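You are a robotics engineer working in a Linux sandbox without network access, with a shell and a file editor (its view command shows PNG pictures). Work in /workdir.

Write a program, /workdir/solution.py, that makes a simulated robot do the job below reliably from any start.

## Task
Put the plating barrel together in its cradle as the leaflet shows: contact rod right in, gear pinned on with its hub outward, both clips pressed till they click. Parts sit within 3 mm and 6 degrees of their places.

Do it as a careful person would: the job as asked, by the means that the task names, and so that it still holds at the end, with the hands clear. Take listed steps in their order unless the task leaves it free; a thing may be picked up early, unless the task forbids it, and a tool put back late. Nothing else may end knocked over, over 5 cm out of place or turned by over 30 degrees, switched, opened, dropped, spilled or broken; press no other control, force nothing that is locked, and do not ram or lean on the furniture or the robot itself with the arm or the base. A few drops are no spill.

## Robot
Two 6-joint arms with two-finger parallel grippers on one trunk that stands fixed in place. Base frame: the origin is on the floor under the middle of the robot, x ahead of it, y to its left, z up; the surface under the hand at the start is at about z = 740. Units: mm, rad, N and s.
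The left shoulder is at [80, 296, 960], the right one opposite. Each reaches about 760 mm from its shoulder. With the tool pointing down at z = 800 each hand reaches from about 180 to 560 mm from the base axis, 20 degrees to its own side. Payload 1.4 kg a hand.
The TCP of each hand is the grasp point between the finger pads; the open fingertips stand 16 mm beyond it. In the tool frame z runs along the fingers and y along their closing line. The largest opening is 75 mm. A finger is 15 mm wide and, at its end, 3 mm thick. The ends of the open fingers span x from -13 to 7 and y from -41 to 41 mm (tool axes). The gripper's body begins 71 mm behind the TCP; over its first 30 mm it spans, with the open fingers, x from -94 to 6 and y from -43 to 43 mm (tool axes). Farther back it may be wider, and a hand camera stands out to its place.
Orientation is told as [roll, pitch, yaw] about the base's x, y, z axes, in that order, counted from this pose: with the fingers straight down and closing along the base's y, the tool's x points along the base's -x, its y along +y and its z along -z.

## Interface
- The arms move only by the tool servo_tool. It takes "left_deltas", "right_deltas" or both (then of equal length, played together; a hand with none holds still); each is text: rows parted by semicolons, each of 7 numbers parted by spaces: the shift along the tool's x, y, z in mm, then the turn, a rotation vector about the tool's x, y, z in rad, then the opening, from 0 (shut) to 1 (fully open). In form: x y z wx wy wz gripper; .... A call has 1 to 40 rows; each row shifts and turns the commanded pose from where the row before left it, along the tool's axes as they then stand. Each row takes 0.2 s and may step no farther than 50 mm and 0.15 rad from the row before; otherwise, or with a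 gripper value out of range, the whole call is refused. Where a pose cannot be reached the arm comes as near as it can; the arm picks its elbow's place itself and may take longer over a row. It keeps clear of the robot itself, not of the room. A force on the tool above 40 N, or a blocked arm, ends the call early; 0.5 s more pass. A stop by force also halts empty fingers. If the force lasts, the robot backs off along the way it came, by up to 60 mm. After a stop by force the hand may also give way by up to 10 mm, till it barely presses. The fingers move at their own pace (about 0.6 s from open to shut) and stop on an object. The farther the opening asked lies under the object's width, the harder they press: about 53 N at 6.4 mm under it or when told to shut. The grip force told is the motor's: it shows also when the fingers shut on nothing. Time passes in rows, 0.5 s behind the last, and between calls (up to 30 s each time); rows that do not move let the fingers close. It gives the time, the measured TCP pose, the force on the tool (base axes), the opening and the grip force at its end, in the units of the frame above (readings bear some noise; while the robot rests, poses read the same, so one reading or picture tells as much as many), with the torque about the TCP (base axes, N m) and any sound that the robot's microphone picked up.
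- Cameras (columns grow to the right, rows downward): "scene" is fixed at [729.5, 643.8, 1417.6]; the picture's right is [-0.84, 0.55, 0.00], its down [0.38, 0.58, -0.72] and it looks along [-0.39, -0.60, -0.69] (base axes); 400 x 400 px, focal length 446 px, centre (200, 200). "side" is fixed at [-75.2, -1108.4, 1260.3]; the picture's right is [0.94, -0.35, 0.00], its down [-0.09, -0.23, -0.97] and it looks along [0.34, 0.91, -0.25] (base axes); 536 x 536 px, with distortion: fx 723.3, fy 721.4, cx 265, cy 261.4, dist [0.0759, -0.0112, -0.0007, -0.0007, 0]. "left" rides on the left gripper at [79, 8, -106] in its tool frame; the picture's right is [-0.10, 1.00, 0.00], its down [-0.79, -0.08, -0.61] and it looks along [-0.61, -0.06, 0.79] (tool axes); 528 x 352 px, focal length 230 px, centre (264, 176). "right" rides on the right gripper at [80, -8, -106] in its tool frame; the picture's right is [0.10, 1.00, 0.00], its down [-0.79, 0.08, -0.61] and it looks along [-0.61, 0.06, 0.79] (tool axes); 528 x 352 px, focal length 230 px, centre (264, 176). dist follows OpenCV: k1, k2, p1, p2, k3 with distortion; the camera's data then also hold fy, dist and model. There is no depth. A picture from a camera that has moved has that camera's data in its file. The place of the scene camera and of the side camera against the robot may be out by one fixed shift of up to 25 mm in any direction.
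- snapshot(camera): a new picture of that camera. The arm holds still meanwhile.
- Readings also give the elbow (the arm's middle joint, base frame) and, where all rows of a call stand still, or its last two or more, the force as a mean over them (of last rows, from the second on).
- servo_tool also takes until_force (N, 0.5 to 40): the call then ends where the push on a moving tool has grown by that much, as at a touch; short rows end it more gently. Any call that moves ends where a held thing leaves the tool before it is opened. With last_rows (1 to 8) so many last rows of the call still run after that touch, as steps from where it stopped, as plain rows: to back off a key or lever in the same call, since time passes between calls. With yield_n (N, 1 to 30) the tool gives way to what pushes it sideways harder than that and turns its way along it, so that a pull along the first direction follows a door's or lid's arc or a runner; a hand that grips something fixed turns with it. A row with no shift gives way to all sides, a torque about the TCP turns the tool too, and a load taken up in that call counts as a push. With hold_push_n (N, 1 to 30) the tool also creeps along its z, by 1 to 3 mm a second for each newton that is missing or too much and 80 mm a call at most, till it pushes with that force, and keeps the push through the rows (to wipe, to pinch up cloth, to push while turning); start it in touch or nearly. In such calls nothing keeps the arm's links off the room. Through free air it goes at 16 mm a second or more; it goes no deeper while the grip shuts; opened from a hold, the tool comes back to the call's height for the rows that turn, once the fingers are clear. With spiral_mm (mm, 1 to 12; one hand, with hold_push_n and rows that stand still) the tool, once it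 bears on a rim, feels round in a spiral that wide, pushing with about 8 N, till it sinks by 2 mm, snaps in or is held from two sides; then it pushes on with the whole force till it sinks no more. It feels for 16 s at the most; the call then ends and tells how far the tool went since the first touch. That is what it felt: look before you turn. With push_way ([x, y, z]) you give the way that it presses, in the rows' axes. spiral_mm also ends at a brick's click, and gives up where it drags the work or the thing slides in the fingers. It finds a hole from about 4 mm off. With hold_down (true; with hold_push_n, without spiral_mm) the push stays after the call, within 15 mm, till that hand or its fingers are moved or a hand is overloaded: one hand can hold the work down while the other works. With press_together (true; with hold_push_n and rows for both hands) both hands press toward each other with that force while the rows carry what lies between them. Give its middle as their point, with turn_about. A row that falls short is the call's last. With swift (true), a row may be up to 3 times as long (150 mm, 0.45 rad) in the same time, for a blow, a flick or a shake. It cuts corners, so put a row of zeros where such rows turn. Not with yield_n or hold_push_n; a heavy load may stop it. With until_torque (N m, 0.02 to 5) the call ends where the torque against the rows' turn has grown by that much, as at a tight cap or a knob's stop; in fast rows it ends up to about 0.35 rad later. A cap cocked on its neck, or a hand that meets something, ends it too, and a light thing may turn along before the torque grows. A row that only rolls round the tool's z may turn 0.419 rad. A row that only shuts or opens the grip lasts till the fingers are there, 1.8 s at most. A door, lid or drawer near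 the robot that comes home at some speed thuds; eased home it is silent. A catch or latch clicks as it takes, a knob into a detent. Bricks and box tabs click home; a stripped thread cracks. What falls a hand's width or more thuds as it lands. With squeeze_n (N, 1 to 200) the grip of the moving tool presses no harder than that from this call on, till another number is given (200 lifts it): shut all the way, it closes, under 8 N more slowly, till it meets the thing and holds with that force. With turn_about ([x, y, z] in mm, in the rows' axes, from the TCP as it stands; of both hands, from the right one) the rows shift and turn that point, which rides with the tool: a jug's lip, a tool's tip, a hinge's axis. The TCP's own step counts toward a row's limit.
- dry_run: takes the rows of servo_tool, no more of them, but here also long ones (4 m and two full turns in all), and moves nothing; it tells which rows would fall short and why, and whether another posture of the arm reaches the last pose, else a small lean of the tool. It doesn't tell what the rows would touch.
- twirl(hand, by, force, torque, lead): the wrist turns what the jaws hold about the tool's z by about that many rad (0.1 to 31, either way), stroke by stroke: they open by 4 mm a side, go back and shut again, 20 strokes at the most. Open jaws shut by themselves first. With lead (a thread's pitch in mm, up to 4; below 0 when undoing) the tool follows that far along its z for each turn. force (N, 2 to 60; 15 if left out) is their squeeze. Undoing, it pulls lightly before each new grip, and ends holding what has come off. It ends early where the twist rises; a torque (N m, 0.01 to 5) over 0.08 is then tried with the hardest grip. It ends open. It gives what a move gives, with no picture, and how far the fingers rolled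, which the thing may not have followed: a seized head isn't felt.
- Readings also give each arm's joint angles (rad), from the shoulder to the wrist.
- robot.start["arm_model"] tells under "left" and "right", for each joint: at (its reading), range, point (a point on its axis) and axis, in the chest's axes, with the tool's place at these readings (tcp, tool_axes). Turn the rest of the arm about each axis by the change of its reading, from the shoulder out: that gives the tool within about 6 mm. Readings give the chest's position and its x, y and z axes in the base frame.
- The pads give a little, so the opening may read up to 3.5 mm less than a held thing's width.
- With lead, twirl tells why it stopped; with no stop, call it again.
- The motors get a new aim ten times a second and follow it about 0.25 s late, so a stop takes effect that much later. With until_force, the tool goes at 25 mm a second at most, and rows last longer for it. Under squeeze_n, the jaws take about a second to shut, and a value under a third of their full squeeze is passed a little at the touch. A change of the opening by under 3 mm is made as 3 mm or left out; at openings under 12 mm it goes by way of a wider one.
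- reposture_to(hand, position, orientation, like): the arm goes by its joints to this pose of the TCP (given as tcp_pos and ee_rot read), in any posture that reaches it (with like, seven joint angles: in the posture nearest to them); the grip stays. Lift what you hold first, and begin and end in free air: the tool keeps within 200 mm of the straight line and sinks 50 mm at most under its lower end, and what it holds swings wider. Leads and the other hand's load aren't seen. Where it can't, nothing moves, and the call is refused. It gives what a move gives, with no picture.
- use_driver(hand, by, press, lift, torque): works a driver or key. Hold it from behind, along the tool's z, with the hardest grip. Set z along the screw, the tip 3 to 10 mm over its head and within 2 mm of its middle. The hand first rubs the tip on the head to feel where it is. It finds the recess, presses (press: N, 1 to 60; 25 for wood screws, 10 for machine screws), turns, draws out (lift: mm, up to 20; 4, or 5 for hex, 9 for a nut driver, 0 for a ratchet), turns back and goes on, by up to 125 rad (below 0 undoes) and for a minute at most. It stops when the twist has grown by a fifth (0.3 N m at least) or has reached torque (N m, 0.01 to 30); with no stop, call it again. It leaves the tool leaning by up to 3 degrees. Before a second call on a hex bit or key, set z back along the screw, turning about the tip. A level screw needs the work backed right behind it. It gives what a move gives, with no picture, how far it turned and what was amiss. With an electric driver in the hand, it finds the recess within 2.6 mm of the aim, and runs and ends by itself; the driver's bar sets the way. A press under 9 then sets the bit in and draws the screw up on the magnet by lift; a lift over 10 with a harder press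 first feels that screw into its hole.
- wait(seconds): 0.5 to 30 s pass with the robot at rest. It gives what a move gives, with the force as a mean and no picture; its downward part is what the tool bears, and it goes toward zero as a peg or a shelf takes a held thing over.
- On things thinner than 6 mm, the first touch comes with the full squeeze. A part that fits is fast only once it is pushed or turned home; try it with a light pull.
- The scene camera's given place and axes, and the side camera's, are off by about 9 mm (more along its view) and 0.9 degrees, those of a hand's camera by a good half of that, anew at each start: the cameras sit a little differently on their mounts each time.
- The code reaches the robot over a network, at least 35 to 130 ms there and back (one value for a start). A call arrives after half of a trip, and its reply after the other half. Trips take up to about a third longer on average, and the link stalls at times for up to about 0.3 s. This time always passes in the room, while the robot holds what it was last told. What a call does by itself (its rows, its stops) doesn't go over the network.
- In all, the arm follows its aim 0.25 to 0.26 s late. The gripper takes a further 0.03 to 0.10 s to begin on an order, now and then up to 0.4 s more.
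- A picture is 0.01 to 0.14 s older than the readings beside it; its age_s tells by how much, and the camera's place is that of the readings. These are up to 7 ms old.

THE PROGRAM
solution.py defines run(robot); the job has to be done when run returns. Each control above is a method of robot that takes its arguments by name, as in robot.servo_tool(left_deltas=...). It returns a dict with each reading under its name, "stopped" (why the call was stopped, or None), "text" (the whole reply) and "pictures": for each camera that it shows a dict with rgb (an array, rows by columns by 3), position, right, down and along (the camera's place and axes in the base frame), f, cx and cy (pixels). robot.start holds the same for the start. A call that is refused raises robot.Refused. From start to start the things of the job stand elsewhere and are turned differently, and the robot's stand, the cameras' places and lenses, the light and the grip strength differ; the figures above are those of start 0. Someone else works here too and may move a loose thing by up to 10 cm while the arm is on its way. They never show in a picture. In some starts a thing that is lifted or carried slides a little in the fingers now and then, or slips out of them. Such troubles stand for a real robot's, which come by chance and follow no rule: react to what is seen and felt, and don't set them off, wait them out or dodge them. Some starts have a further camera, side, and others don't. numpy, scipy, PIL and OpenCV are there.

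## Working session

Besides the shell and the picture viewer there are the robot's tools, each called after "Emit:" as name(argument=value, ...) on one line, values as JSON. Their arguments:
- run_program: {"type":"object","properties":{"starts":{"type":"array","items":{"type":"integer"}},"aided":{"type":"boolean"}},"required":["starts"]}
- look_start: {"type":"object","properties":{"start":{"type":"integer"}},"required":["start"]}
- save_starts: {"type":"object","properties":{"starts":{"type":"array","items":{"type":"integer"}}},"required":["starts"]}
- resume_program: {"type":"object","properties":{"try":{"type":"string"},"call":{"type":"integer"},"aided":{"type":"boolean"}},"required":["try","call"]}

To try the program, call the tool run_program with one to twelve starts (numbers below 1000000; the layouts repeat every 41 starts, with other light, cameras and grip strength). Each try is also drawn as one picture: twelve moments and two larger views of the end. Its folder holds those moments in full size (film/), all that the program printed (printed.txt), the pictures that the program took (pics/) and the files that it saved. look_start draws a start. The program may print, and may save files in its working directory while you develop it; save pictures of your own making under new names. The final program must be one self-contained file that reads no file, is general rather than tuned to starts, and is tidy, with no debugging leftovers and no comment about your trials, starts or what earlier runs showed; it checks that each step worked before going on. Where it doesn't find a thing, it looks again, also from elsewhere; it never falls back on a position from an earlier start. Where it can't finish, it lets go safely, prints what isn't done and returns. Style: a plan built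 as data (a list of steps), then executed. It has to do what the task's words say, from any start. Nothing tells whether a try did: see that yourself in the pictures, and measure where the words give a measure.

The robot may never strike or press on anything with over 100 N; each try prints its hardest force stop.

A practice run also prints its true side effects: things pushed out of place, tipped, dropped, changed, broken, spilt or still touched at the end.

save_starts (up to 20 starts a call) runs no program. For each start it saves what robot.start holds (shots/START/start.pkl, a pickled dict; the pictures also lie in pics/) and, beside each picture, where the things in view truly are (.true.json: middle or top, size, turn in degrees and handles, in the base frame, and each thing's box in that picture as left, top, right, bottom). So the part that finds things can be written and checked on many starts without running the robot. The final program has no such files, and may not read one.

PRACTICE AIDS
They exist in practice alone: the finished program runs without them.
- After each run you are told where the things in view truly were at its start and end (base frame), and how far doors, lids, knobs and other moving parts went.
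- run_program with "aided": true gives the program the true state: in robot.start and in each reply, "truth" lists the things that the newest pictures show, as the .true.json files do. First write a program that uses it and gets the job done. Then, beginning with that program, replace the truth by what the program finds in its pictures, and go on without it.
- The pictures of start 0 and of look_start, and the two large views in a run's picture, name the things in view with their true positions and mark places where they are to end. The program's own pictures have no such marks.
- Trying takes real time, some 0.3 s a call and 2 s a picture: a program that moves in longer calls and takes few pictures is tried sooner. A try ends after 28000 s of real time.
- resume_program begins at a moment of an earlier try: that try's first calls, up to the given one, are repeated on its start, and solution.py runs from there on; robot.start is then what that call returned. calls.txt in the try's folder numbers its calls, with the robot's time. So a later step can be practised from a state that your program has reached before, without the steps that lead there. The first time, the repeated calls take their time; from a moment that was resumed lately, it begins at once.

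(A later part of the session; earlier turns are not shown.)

```bash
cd /workdir; cat src/d_shapes.py src/d_things.py
```

```text
# ---------------------------------------------------------------- the shapes of the hand and of the parts

def gripper_shape(side, width):
    """The fingers' edges as the hand's own camera sees them, and the solids that block its sight."""
    shape = Shape(2.5)

    def on(finger, points):
        points = np.array(points, float) * [1, finger, 1] + [0, finger * width / 2, 0]
        return put(twist([1.4, 0, -1.8, 0.0073, -0.0037, 0]), points) * [1, side, 1]

    for finger in (-1, 1):
        shape.path(on(finger, [(5.1, 2.4, 15.8), (6, 6.7, -12), (6.2, 20.1, -44.5)]))
        shape.path(on(finger, [(0, 0.4, 18), (-7.9, 0.6, 18.4), (-19.3, 0.4, 4.9), (-50.2, 2.4, -29.7)]))
        waist = list(corners((6, -34.5), (0.3, 6.7), (-12,)))
        shape.solid(on(finger, waist + list(corners((6, -8), (0, 2.4), (18,)))))
        shape.solid(on(finger, waist + [(6, 25, -53), (-60, 2, -40)] + list(corners((6, -80), (3, 24), (-61,)))))
    shape.solid(on(1, corners((6.4, -45), (-36, 25), (-61.5, -74))))
    shape.solid(corners((0.7, -87), (-45, 45), (-70, -100)))
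    shape.solid(corners((-8, -80), (-36, 36), (-100, -260)))
    for finger, line in ((-1, [(3.7, 26.2, -53.3), (6.1, 24, -60.2)]), (-1, [(3, 24.3, -60.8), (-40, 24.3, -60.7)]),
                         (1, [(4.5, 23.3, -52), (4.1, 23.5, -67)]), (1, [(-3.3, 24.6, -68.1), (-38.7, 24.6, -68.2)]),
                         (1, [(6.3, -30, -63.1), (6.5, -11, -63.3)]), (1, [(2.4, -36.1, -63.7), (1.8, -35.7, -70.4)])):
        shape.path(on(finger, line))
    shape.path(on(1, [(-1.7, -20.3 - width / 2, -69.1), (-1.5, 0.7 - width / 2, -69.4)]))
    return shape


def nominal_mount(side):
    right, along = np.array([-0.0973 * side, 0.9953, 0]), np.array([-0.609, -0.0595 * side, 0.791])
    return frame(np.c_[right, np.cross(along, right), along], (79.5, 7.7 * side, -106.4))


def drum_shape():
    """Origin on the axis, in the middle of the body; the bush points along y."""
    shape = Shape(4.0)
    section = [(-23.1, -40), (23.1, -40), (46.2, 0), (25, 36.7), (25, 52), (-25, 52), (-25, 36.7), (-46.2, 0)]
    for s in (-1, 1):
        flank = [(21, -40), (23.1, -40), (46.2, 0), (25, 36.7), (21, 36.7)]
        shape.solid([(s * x, y, z) for x, z in flank for y in (-73, 73)])
        shape.solid([(x, s * y, z) for x, z in section if z < 50 for y in (65, 73)])
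        shape.box((s * 21, s * 25), (-73, 73), (30, 52), 0)
        shape.box((-25, 25), (s * 65, s * 73), (30, 52), 0)
    shape.box((-23, 23), (-73, 73), (-40, -37), 0)
    ends = [np.array([(x, y, z) for x, z in section]) for y in (-73, 73)]
    for end in ends:
        shape.path(end, shut=True)
    for k, edge in enumerate(zip(*ends)):
        shape.path(edge, 0.3 if k in (3, 6) else 1)
    shape.path([(-21, -65, 52), (21, -65, 52), (21, 65, 52), (-21, 65, 52)], shut=True)
    shape.step = 2.5
    shape.round((0, 73, 0), (0, 95, 0), (11, 11))
    shape.ring((0, 95, 0), EY, 3.5)
    shape.round((0, -73, 0), (0, -85, 0), (11, 11), (0, 0.5), 0.5)
    shape.box((-6, 6), (-119, -85), (-6, 6))
    shape.ring((0, -111.5, 6), EZ, 2.5)
    shape.box((-48, 48), (-84, 84), (-68, -42), 0)
    for y in (-1, 1):
        shape.box((-30, 30), (y * 74, y * 84), (-45, -26), 0)
        for x in (-1, 1):
            shape.box((x * 24, x * 46), (y * 40, y * 64), (-45, -16), 0)
    return shape


def baffle_shape():
    """Origin in the middle of the hole."""
    shape = Shape(3.0)
    shape.box((-20.2, 20.2), (-1.7, 1.7), (-40.4, 40.4))
    for y in (-1.7, 1.7):
        shape.ring((0, y, 0), EY, 6.45)
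    return shape


def rod_shape():
    """Origin where the shaft leaves the head; the head points along y."""
    shape = Shape(3.0)
    shape.round((0, 0, 0), (0, -131, 0), (3, 3), (0.5, 0), 0.7)
    shape.round((0, -131, 0), (0, -137, 0), (3, 1.2), (0, 1))
    shape.soft_box((-9, 9), (0, 30), (-9, 9), 2.2, 2)
    return shape


def gear_shape():
    """Origin in the middle of the flat face; the hub points along z."""
    shape = Shape(2.0)
    shape.round((0, 0, 0), (0, 0, 7.9), (28, 28), (0, 0), 0)
    shape.round((0, 0, 8), (0, 0, 18), (13, 13), (0.5, 1))
    for z in (0, 18):
        shape.path([(-6.4, -6.4, z), (6.4, -6.4, z), (6.4, 6.4, z), (-6.4, 6.4, z)], 2, True)
    for z, weight in ((8, 0.5), (0, 0.25)):
        tooth = [(25, -1.9, z), (29, -0.87, z), (29, 0.87, z), (25, 1.9, z)]
        shape.path(put(spin(2, np.arange(28) * np.pi / 14), tooth).reshape(-1, 3), weight, True)
    return shape


def pin_shape():
    """Origin where the shank leaves the head; the head points along z."""
    shape = Shape(1.5)
    shape.round((0, 0, 0), (0, 0, 19), (6.4, 6.4))
    shape.round((0, 0, 0), (0, 0, -19.3), (1.6, 1.6), (0, 0), 0.9)
    shape.round((0, 0, -19.3), (0, 0, -22.3), (1.6, 0.6), (0, 0.5), 0.9)
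    return shape


RIBS = (-54.5, -35.5, 35.5, 54.5)


def door_shape():
    """Origin in the middle of the plate's underside."""
    shape = Shape(4.0)
    shape.box((-24.8, 24.8), (-72.6, 72.6), (0.3, 4.2))
    shape.box((-5.7, 5.7), (-15.9, 15.9), (4.2, 19.5), 0.5)
    shape.box((-20, 20), (-64, 64), (-6, 0.3), 0.3)
    for y in RIBS:
        shape.box((-21.9, 21.9), (y - 1.4, y + 1.4), (4.2, 6.2), 0.8)
    return shape


def clip_shape():
    """Origin in the middle of the bridge's underside."""
    shape = Shape(2.0)
    shape.box((-28.6, 28.6), (-6.9, 6.9), (0, 3.8))
    shape.box((-7.9, 7.9), (-6.8, 6.8), (3.8, 17.4))
    leg = [(28.7, 0), (28.7, -13.4), (27.1, -13.4), (25.3, -9.9), (25.3, 0)]
    for s in (-1, 1):
        shape.prism(*([(s * x, y, z) for x, z in leg] for y in (-6.9, 6.9)))
    return shape


def blocks(*boxes):
    shape = Shape(4.0)
    for box in boxes:
        shape.box(*box, 0)
    return shape


def leaflet_shape():
    """Origin on the table, in the middle of the lower edge; the board leans back along x."""
    shape = Shape(8.0)
    face = [(0, -210, 2), (0, 210, 2), (185, 210, 265), (185, -210, 265)]
    shape.path(face, shut=True)
    shape.solid(face + list(corners((0, 200), (-210, 210), (0,))) + [(200, y, 265) for y in (-210, 210)])
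    return shape


# ---------------------------------------------------------------- the parts and the plan

TABLE = 740.0
LIFT = 42.0
DRUM, LEAFLET = drum_shape(), leaflet_shape()
JIG = blocks(((84, 116), (-216, -184), (-68, -41)), ((-74, 74), (-13, 13), (-68, -60)))  # pin stand, cradle's lugs
PAD_SPOTS = ((-2, 4), (-1, 8), (2, 11), (-3, 11), (3, 13.5), (-3, 13.5), (4.5, 14.3), (6, 15.5))


@dataclass(eq=False)
class Pinch:
    """A way to take a part between the pads, told in the part's frame."""

    point: tuple
    closing: np.ndarray
    way: np.ndarray        # where the fingers point when the hand is upright
    width: float
    leans: tuple = (12,)   # the best leans of the hand toward its camera's side, in degrees
    cost: float = 0.0
    short: float = 0.0     # how far before the seat the fingers have to let go; infinite if it won't do for seating


class Kind:
    """A kind of part.

    paint: for each tint, the solids that show it; it is sought by the first. turns: the turns that leave it as it is.
    rests: how it can lie on the table, the usual way first. holder: what it stands in when it rests that way.
    falls: how else a plate may come to lie when it is dropped; it may then also lean on something.
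    twins: moves after which it looks much the same, but isn't.
    tip: the point that enters first. heel: (point, opening) where fingertips can push it home.
    plain: whether the camera of the hand that holds it shows well enough how it stands to the drum.
    """

    def __init__(self, name, shape, paint, turns, rests, pinches, tip, heel, holder=None, falls=(), twins=(), plain=True):
        self.name, self.shape, self.tints, self.turns, self.rests, self.falls = name, shape, list(paint), turns, rests, falls
        self.tip, self.heel, self.holder, self.twins, self.plain = np.array(tip, float), heel, holder, twins, plain
        draw = np.random.default_rng(0).dirichlet
        inside = [draw([0.6 / len(hull) ** 0.5] * len(hull), 300) @ hull for hull in shape.hulls]
        self.size = np.ptp(np.vstack(shape.hulls), axis=0).max()
        self.middle = (np.vstack(shape.hulls).min(0) + np.vstack(shape.hulls).max(0)) / 2
        marks = [spread_out(np.vstack([0.85 * inside[k] + 0.15 * shape.hulls[k].mean(0) for k in solids]), 30 // len(paint))
                 for solids in paint.values()]
        self.marks, self.anchor = np.vstack(marks), marks[0].mean(0)
        self.balls = np.c_[spread_out(np.vstack(shape.hulls + inside), 40), np.full(40, 2.0)]
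        rows = []
        for pinch, sign, lean, (x, z) in itertools.product(pinches, (1, -1), range(-84, 85, 6), PAD_SPOTS):
            upright = frame(np.c_[np.cross(sign * pinch.closing, pinch.way), sign * pinch.closing, pinch.way], pinch.point)
            leaning = min(1.5, *(abs(lean - best) / 25 + 0.3 * rank for rank, best in enumerate(pinch.leans)))
            rows.append((upright @ spin(1, -lean * DEG) @ shift(-x, 0, -z), pinch.width, pinch.short,
                         pinch.cost + leaning + z / 10 + abs(x - lean / 12) / 30 + max(0, z - 13.5) / 2))
        grips, widths, shorts, costs = map(np.array, zip(*rows))
        near, free = [(shape, HERE, 0)] + [(holder, HERE, 2)] * bool(holder), np.zeros(len(grips), bool)
        openings = widths + np.where(np.isinf(shorts), 5.5, 1.5)
        for opening in set(openings):
            balls, some = hand_balls(opening), openings == opening
            balls = np.vstack([balls] + [balls[balls[:, 2] > 0] - [0, 0, back, 0] for back in (2, 4)])
            free[some] = clearance_at(grips[some], balls, near, 1.0) > 0.1
        self.grips, self.widths, self.shorts, self.costs = grips[free], widths[free], shorts[free], costs[free]


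def turns_about(axis, n):
    return spin(axis, np.arange(n) * 2 * np.pi / n)


BAFFLE = Kind(
    "baffle", baffle_shape(), {"blue": [0]}, turns_about(2, 2),
    rests=[shift(0, 0, 45.5), shift(0, 0, 2) @ spin(0, 90 * DEG)],
    pinches=[Pinch((0, 0, 33), EY, -EZ, 3.5), Pinch((0, 0, 33), EY, -EZ, 3.5, (36,), cost=0.6, short=16),
             Pinch((0, 0, 35), EX, -EZ, 41, cost=0.9, short=24)] + [
        Pinch((0, 1.7 * s, z), EX, -s * EY, 41, cost=0.3, short=np.inf) for s in (1, -1) for z in (-8, 8)] + [
        Pinch((14 * s, 0, 0), EY, -s * EX, 3.5, cost=0.3, short=np.inf) for s in (1, -1)],
    falls=[shift(0, 0, 24) @ spin(0, 90 * DEG), shift(0, 0, 20.2) @ spin(1, 90 * DEG)],
    tip=(0, 0, -40.4), heel=((0, 0, 40.4), 0), plain=False,
    holder=blocks(((-27, 27), (3, 16), (-45.5, -17)), ((-27, 27), (-16, -3), (-45.5, -17))))
ROD = Kind(
    "contact rod", rod_shape(), {"yellow": [0], "grey": [2]}, turns_about(1, 4),
    rests=[shift(0, 0, 15), shift(0, 0, 9) @ spin(0, 3 * DEG)],
    pinches=[Pinch((0, 16, 1.5), EX, -EZ, 18, (30,))] + [
        Pinch((0, -20, 0), roll[:3, 0], -roll[:3, 2], 6, (24,), cost=0.8, short=42)
        for roll in spin(1, np.array([-36, -26, -14, 14, 26, 36]) * DEG)],
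    tip=(0, -137, 0), heel=((0, 30, 0), 0), plain=False,
    holder=blocks(((-13, 13), (-113, 27), (-15, -9)), ((-13, 13), (-96, -86), (-9, -3))))
GEAR = Kind(
    "gear", gear_shape(), {"yellow": [0, 1]}, turns_about(2, 4),
    rests=[HERE, shift(0, 0, 18) @ spin(0, np.pi)],
    pinches=[Pinch((0, 0, 14), turn[:3, 0], -EZ, 26, (40, -33)) for turn in turns_about(2, 24)[:12]] + [
        Pinch((0, 0, 4), turn[:3, 0], EZ, 58, cost=0.3, short=np.inf) for turn in turns_about(2, 8)[:4]],
    tip=(0, 0, 0), heel=((0, 0, 18), 16), twins=turns_about(2, 28)[1:7])
PIN = Kind(
    "pin", pin_shape(), {"green": [0]}, turns_about(2, 24),
    rests=[shift(0, 0, 6.4) @ spin(1, 90 * DEG)],
    pinches=[Pinch((0, 0, 11), EY, EX, 13, (33,)), Pinch((0, 0, -1.6), EZ, EX, 41.3, cost=0.5, short=np.inf)] + [
        Pinch((0, 0, z), spin(0, sign * skew * DEG)[:3, 1], EX, width, cost=cost, short=np.inf) for sign in (1, -1)
        for z, skew, width, cost in ((10, 20, 19, 0.6), (10, 40, 23, 0.9), (-1, 68, 42, 1.2), (-13, 14, 5, 1), (-16.5, 34, 7, 1.2))],
    tip=(0, 0, -22.3), heel=((0, 0, 19), 0), twins=[about((0, 0, 9.5), spin(0, np.pi))])
DOOR = Kind(
    "door", door_shape(), {"cream": [0], "red": [3, 4, 5, 6]}, turns_about(2, 2),
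    rests=[shift(0, 0, 6), shift(0, 0, 16.5) @ spin(1, 140 * DEG)],
    pinches=[Pinch((0, 0, 13), EX, -EZ, 12), Pinch((0, 0, 13), EY, -EZ, 32, cost=0.4)] + [
        Pinch((0, y, 2), EX, -EZ, 50, cost=0.8, short=np.inf) for y in (-48, 48)] + [
        Pinch((0, y, 2), EX, EZ, 50, cost=0.3, short=np.inf) for y in (-25, 25)],
    falls=[shift(0, 0, 19.5) @ spin(1, np.pi)],
    tip=(0, 0, -6), heel=((0, 0, 20), 0), plain=False)
CLIP = Kind(
    "clip", clip_shape(), {"red": [0, 1, 2, 3]}, turns_about(2, 2),
    rests=[shift(0, 0, 13.4), shift(0, 0, 7) @ spin(0, 90 * DEG), shift(0, 0, 17.5) @ spin(0, np.pi)],
    pinches=[Pinch((0, 0, 11), EX, -EZ, 16), Pinch((0, 0, 16.5), EY, -EZ, 14, cost=0.6),
             Pinch((0, 0, -4), EX, EZ, 57.4, cost=0.3, short=np.inf)] + [
        Pinch((0, 0, -3), EX, way, 57.4, cost=0.3, short=np.inf) for way in (EY, -EY)],
    tip=(0, 0, -13.4), heel=((0, 0, 17.5), 0))
KINDS = (GEAR, BAFFLE, DOOR, ROD, PIN, CLIP)


@dataclass(eq=False)
class Step:
    """One part to be put in. Seat and way are told in the drum's frame, depths back from the seat."""

    name: str
    kind: Kind
    seat: np.ndarray
    way: np.ndarray
    entry: float           # the depth at which the tip meets the mouth
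    plays: tuple           # how far apart the tries lie, along x and across it, in feeling for the mouth and behind it
    force: float           # the push that it gets at the seat
    view: tuple            # from where its depth is seen best, to either side
    throat: float = 5.0    # how far behind the mouth it is surely guided
    slotted: bool = False  # it runs in a narrow slot, and could also go down beside it
    ajar: tuple = ()       # moves from the seat to where it may come to rest beside it
    clicks: bool = False   # it is home when it is heard to click


PLAN = [
    Step("baffle into its slot", BAFFLE, shift(0, 0, 3.5), -EZ, 88.9, ((1.5, 0), (1.4, 2.4)), 4, (0, 0.6, 0.8),
         throat=18, slotted=True),
    Step("contact rod right in", ROD, shift(0, 96, 0), -EY, 136, ((2.8, 2.8),) * 2, 9, (0.6, 0.1, 0.8)),
    Step("gear onto the shaft, hub outward", GEAR, shift(0, -85, 0) @ spin(0, 90 * DEG), EY, 34, ((1.4, 1.4),) * 2, 7,
         (0.5, 0.35, 0.8)),
    Step("pin through the shaft", PIN, shift(0, -111.5, 6), -EZ, 22.3, ((2.4, 2.4),) * 2, 4, (0.65, 0.45, 0.6)),
    Step("door onto the collar", DOOR, shift(0, 0, 52), -EZ, 6, ((1.5, 1.5),) * 2, 5, (0.75, 0.2, 0.6),
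         ajar=[turn @ twist(move) @ turn for turn in DOOR.turns for move in (
             (0, 4, 3, 0.044, 0, 0), (0, 7, 3, 0.044, 0, 0), (3.5, 0, 3, 0, -0.13, 0), (3.5, 4, 6, 0, 0, 0), (3.5, -4, 6, 0, 0, 0))]),
    Step("clip at the gear's end", CLIP, shift(0, -45, 57), -EZ, 12.4, ((1.6, 0), (0, 1.4)), 23, (0.6, 0.5, 0.6), clicks=True),
    Step("clip at the rod's end", CLIP, shift(0, 45, 57), -EZ, 12.4, ((1.6, 0), (0, 1.4)), 23, (0.6, 0.5, 0.6), clicks=True),
]


@dataclass(eq=False)
class Thing:
    """One part in the room, as it was last seen."""

    kind: Kind
    pose: np.ndarray = None
    trust: float = 0.0
    state: str = "loose"   # or "held", or "placed"
    sight: object = None
    moved: bool = False
    upset: bool = False    # it may no longer rest in the usual way
    detours: int = 0
    shunned: np.ndarray = 0.0    # counts against the grips that have been tried on it
    lift: float = LIFT     # the height from which it is approached, and to which it is lifted

    @property
    def middle(self):
        return put(self.pose, self.kind.middle)

    @property
    def overturned(self):
        return self.pose[2, :3] @ self.kind.rests[0][2, :3] < 0.9
```

```bash
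cd /workdir; cat src/e_motion.py src/h_plan.py
```

```text
# ---------------------------------------------------------------- moving

class Trouble(Exception):
    """A move or a step did not come off."""


class NoWay(Trouble):
    """A move was not begun, or the arm could not go all the way."""


TROUBLES = (Trouble, ValueError, IndexError)    # the last two arise where a search leaves nothing to choose from


def ease(n):
    """Fractions of a way, for n rows that start and end softly."""
    t = np.arange(1, n + 1) / n
    return t * t * (3 - 2 * t)


def thread(stations, fractions):
    """Postures along a way of straight pieces in joint space."""
    stations = np.array(stations)
    lengths = np.linalg.norm(np.diff(stations, axis=0) * [3, 3, 2.5, 1.5, 1.3, 1], axis=1) + 1e-9
    ends = np.r_[0, np.cumsum(lengths)]
    return np.stack([np.interp(fractions * ends[-1], ends, column) for column in stations.T], -1)


class Mover:
    """Moves the arms between the obstacles that are known."""

    ELBOW_ROOM = 18.0    # the robot itself keeps its limbs farther from the other arm than their size asks for

    def __init__(self, robot):
        self.robot = robot
        self.arms = {hand: Arm(hand, robot.start) for hand in HANDS}
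        self.random = np.random.default_rng(0)
        self.things = [Thing(step.kind) for step in PLAN]
        self.fixtures = {"robot": (blocks(((-70, 175), (-440, 440), (790, 850)), ((-110, 10), (-60, 60), (790, 1700))), HERE)}
        self.clicked = False

    def other(self, arm):
        return self.arms["right" if arm.hand == "left" else "left"]

    def obstacles(self, but=()):
        fixed = [(shape, pose, 0) for name, (shape, pose) in self.fixtures.items() if name not in but]
        return fixed + [(thing.kind.shape, thing.pose, 3 * (thing.state == "loose")) for thing in self.things
                        if thing.pose is not None and thing.state != "held" and thing not in but]

    def room(self, arm, postures, width, load=None, but=(), alone=False, daring=0):
        """How far the arm stays from everything. Only the fingers and their load may come down to the table.

        daring is how much of the margin that is built into the arm's balls may be given up.
        """
        middles, radii = arm.balls(postures, width, load)
        least = clearance(middles, radii - np.minimum(daring, 0.6 * radii), self.obstacles(but))
        if "table" not in but:
            least = np.minimum(least, (middles[..., 2] - radii - TABLE - 8 * (radii > 6.5)).min(-1))
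        if not alone:
            other = self.other(arm)
            least = np.minimum(least, self.arms_apart(middles, radii, *other.balls(other.posture, other.opening, other.load)))
        return least

    def arms_apart(self, middles, radii, centres, sizes):
        """About how far the balls of one arm stay from those of the other."""
        radii, sizes = (each + self.ELBOW_ROOM * (each > 40) for each in (radii, sizes))
        few = (sizes > 15) | (np.arange(len(sizes)) % 9 == 0)
        return apart(middles, radii, centres[..., few, :], sizes[few].clip(min=20))

    def send(self, arm, poses):
        """Command these poses of the tool, one a row."""
        for first in range(0, len(poses), 40):
            some = poses[first:first + 40]
            rows = np.c_[untwist(inv(np.concatenate([[arm.told], some[:-1]])) @ some), np.full(len(some), arm.opening / 75)]
            text = ";".join(" ".join(f"{value:.6f}" for value in row) for row in rows)
            try:
                reply = self.robot.servo_tool(**{arm.hand + "_deltas": text})
            except self.robot.Refused as refusal:
                raise Trouble(f"the {arm.hand} arm refused a move ({refusal})") from refusal
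            for each in self.arms.values():
                each.read(reply)
            arm.told = some[-1]
            self.clicked |= any(word in str(reply.get("heard")) for word in ("snap", "click"))
            if arm.emptied or reply["stopped"] or "out of reach" in reply["text"]:
                arm.forget_command()
                if arm.emptied:
                    raise Trouble(f"the {arm.thing.kind.name} slipped out of the fingers")
                raise (Trouble if reply["stopped"] else NoWay)(f"the {arm.hand} arm stopped: {reply['stopped'] or 'out of reach'}")

    def follow(self, arm, postures, rest=2):
        poses = shift(arm.trim[:3]) @ chain(arm.base, postures)[-1] @ twist(arm.trim * [0, 0, 0, 1, 1, 1])
        before = np.concatenate([[arm.told], poses[:-1]])
        far, turn = gap(before, poses)
        pieces = np.ceil(np.maximum(far / 44, turn / 0.135) + 1e-9).astype(int)
        self.send(arm, np.concatenate([*map(between, before, poses, pieces)] + [poses[-1:]] * rest))
        arm.aimed = postures[-1]

    def glide(self, arm, tool, pace=10.0, rest=1):
        """Take the tool straight to a pose, by about pace mm a row."""
        start = arm.frames(arm.aimed)[-1]
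        far, turn = gap(start, tool)
        way = start @ twist(np.outer(ease(2 + int(max(far, turn * 250) / pace)), untwist(inv(start) @ tool)))
        postures, reach = arm.reach(way)
        if reach[-1] < 0.012 or reach.min() < 0:
            raise Trouble(f"the {arm.hand} arm cannot reach there")
        self.follow(arm, postures, rest)

    def miss(self, arm, tool, point, free=np.zeros(3), give=np.inf):
        """What the readings miss of a pose at a point of the tool, but for so much give along a free direction."""
        miss = put(tool, point) - put(arm.tool(), point)
        return miss - free * np.clip(miss @ free, -give, give)

    def correct(self, arm, tool, point, miss, slack=0.0):
        """Trim the command by a miss at a point of the tool; the first millimetres of slack are left as they are."""
        now = arm.tool()
        miss = unit(miss) * max(0, np.linalg.norm(miss) - slack)
        turn = untwist(inv(now) @ tool)[3:] * (0 if slack else 0.4)
        limits = np.array([9, 9, 9, 0.04, 0.04, 0.04])
        arm.trim = np.clip(arm.trim + np.r_[0.7 * miss - now[:3, :3] @ np.cross(turn, point), turn], -limits, limits)

    def aim(self, arm, tool, point, tries, *free):
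        """Glide to a pose and work off the joints' lag."""
        self.glide(arm, tool)
        for _ in range(tries):
            miss = self.miss(arm, tool, point, *free)
            if np.linalg.norm(miss) < 0.75:
                break
            self.correct(arm, tool, point, miss)
            self.glide(arm, tool, rest=0)

    def route(self, arm, goal, margin):
        """A way to a posture that keeps the margin wherever its two ends allow."""
        def room(postures):
            return self.room(arm, postures, max(arm.opening, arm.width), arm.load)

        ends = np.array([arm.posture, goal])
        tools = arm.frames(ends)[-1]
        at_ends = np.minimum(room(ends), margin) - 2
        straightest, lifted = min(STRETCHED, ends[:, 2].min() - 0.04), []
        for end, tool in zip(ends, tools):
            postures, reach = arm.reach(shift(0, 0, np.arange(0, 200, 30)) @ tool)
            lifted.append([end] + [p for p, r in zip(postures[1:], reach[1:]) if r > 0.05 and p[2] > straightest])
        for attempt in range(400):
            if attempt < 7:
                via = [some[min(attempt, len(some) - 1)] for some in lifted]
            else:
                first, last = (some[self.random.integers(len(some))] for some in lifted)
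                high = [p + self.random.normal(size=6) * min(0.5, 0.004 * attempt) for p in (first, last)]
                for posture, tuck in zip(high, self.random.uniform(0, min(1, attempt / 60), 2)):
                    posture[1:4] += tuck * (np.array([-0.2, 0.0, -0.8]) - posture[1:4])
                via = [first, *np.clip(high, LOW + 0.08, HIGH - 0.08), last]
            way = [ends[0], *via, goal]
            postures = thread(way, np.linspace(0, 1, 70))
            distance, turn = gap(arm.frames(postures)[-1][:, None], tools)
            allowed = (at_ends + 0.12 * np.maximum(distance, 100 * turn)).min(1).clip(max=margin)
            allowed = np.minimum(allowed, allowed * (1 if attempt < 200 else 0.6))
            if postures[:, 2].min() > straightest and (room(postures) >= allowed - 0.5).all():
                return way
        raise NoWay(f"no free way for the {arm.hand} arm")

    def travel(self, arm, goal, margin=22.0):
        way = self.route(arm, goal, margin)
        poses = chain(arm.base, thread(way, np.linspace(0, 1, 41)))[-1]
        far, turn = gap(poses[:-1], poses[1:])
        arm.trim = np.zeros(6)
        self.follow(arm, thread(way, ease(3 + int(np.maximum(far / 32, turn / 0.11).sum()))))
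        far, turn = gap(arm.told, chain(arm.base, arm.posture)[-1])
        if far > 14 or turn > 0.09:
            arm.forget_command()
            self.follow(arm, goal[None])

    def park(self, arm):
        if np.abs(arm.posture - arm.park).max() > 0.1:
            self.travel(arm, arm.park)

    def grip(self, arm, opening):
        arm.opening = float(np.clip(opening, 0, 75))
        self.send(arm, np.array([arm.told] * 2))


# ---------------------------------------------------------------- choosing hands and grips

@dataclass(eq=False)
class Choice:
    merit: float
    arm: Arm
    grip: int             # the number of one of the part's grips
    goal: np.ndarray      # the part's pose: in the drum's frame for a seat, in the room's for the table


class Planner(Looker):
    HOVER = 26.0    # the distance from the mouth to which parts are carried
    OVERRUN = 4.0   # the room that fingers need beyond the seat, lest they bear the push for a click themselves
    SPARE = 11.0    # by so much the fingers are opened wider than a part

    def fitness(self, arm, ways, widths, but, close, daring=0):
        """How well the arm can go through each row of tool poses; minus infinity where it cannot."""
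        if len(ways) > 300:
            halves = zip(np.array_split(ways, 2), np.array_split(widths, 2))
            return np.concatenate([self.fitness(arm, *half, but, close, daring) for half in halves])
        postures, reach = arm.reach(ways)
        reach, merits = reach.min(1), np.full(len(ways), -np.inf)
        good = (reach > 0.07) & (np.abs(np.diff(postures, axis=1)).max((1, 2)) < 0.7)
        for width in np.unique(widths[good]):
            some = np.flatnonzero(good & (widths == width))
            some = some[self.room(arm, postures[some], width, but=but, alone=True, daring=daring).min(1) > 0.3]
            wide = self.room(arm, postures[some], width, but=(*but, *close), alone=True).min(1)
            merits[some] = 0.6 + 0.45 * np.log(np.minimum(1, reach[some] / 0.3)) + 0.1 * np.minimum(wide, 10) + 0.25 * np.minimum(wide, 0)
        return merits - 8 * np.maximum(0, STRETCHED - postures[..., 2].min(1))

    def on_the_table(self, arm, thing, tools, widths):
        """The fitness of tool poses for taking the thing up, or for setting it down."""
        ways = shift(0, 0, np.array([0, 15, thing.lift])) @ tools[:, None]
        return self.fitness(arm, ways, widths + self.SPARE, [thing], ["table", thing.kind.name + " holder"], 3)

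    def at_the_seat(self, arm, thing, step):
        """For each grip the best fitness for putting the part in, and the seat's turn that gives it."""
        kind = thing.kind
        seats = step.seat @ kind.turns
        usable = np.flatnonzero(np.isfinite(kind.shorts))
        depths = np.linspace(kind.shorts[usable] - self.OVERRUN * step.clicks, step.entry + self.HOVER, 3).T
        ways = self.drum @ shift(-depths[..., None] * step.way) @ (seats[:, None] @ kind.grips[usable])[:, :, None]
        ways = ways.reshape(-1, 3, 4, 4)
        close = ["drum"] + [other for other in self.things if other.state == "placed"]
        merits = np.full((len(seats), len(kind.grips)), -np.inf)
        merits[:, usable] = self.fitness(arm, ways, np.tile(kind.widths[usable] + 7, len(seats)), [thing], close).reshape(len(seats), -1)
        return merits.max(0), seats[merits.argmax(0)]

    def choose(self, thing, step):
        """The best hand and grip to put the thing in; else to set it down where one will do. True for the former."""
        kind = thing.kind
        options = [(arm, self.on_the_table(arm, thing, thing.pose @ kind.grips, kind.widths) - kind.costs - thing.shunned,
                    *self.at_the_seat(arm, thing, step)) for arm in self.arms.values()]
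        choices = []
        for arm, taking, placing, seats in options:
            merits = taking + placing + self.random.normal(0, 0.02, len(taking))
            k = merits.argmax()
            choices.append(Choice(merits[k], arm, k, seats[k]))
        direct = max(choices, key=lambda choice: choice.merit)
        if direct.merit > 0.3:
            return direct, True
        detour = self.detour(thing, options)
        if detour.merit > direct.merit + 0.8 and (thing.detours < 2 or direct.merit == -np.inf):
            return detour, False
        return direct, True

    def free_places(self, thing, rest, count):
        """Poses on the table, in front of the drum or beside it, well away from other things."""
        draw = self.random.uniform
        poses = (self.drum @ shift(draw(-140, 100, 3000), draw(-300, 280, 3000), -68) @ spin(2, draw(-np.pi, np.pi, 3000))
                 @ shift(-put(rest, thing.kind.middle) * [1, 1, 0]) @ rest)
        inside = put(inv(self.drum) @ poses, thing.kind.balls[:, :3])
        free = clearance_at(poses, thing.kind.balls, self.obstacles([thing])) > 18
        return poses[free & (inside[..., 0].min(1) > -155) & (inside[..., 1].max(1) < 295)][:count]

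    def detour(self, thing, options):
        """A way to set the thing down elsewhere, so that it can be taken anew and put in."""
        kind, best = thing.kind, Choice(-np.inf, None, 0, None)

        def few(merits, rest, count):
            merits = np.where(lowest(rest @ kind.grips, hand_balls(30)) > 0.3, merits, -np.inf)
            merits += self.random.normal(0, 0.25, len(merits))
            return [k for k in np.argsort(-merits)[:count] if merits[k] > -np.inf]

        def best_for(arm, poses, grips, merits):
            pose, grip = combos(np.arange(len(poses)), np.array(grips, int))
            table = self.on_the_table(arm, thing, poses[pose] @ kind.grips[grip], kind.widths[grip]) + merits[grip]
            table = table.reshape(len(poses), -1)
            return table.max(1), np.array(grips)[table.argmax(1)]

        for rest in kind.rests[bool(kind.holder):]:
            poses = self.free_places(thing, rest, 200)
            again = np.full(len(poses), -np.inf)
            for arm, _, placing, _ in options:
                grips = few(placing - kind.costs, rest, 24)
                if grips and len(poses):
                    again = np.maximum(again, best_for(arm, poses, grips, placing - kind.costs)[0])
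            poses, again = poses[again > -np.inf], again[again > -np.inf]
            for arm, taking, _, _ in options:
                grips = few(taking, rest, 24)
                if grips and len(poses):
                    merits, grips = best_for(arm, poses, grips, taking)
                    merits = np.minimum(merits, again) + 0.2 * again
                    k = merits.argmax()
                    if merits[k] > best.merit:
                        best = Choice(merits[k], arm, grips[k], poses[k])
        return best
```

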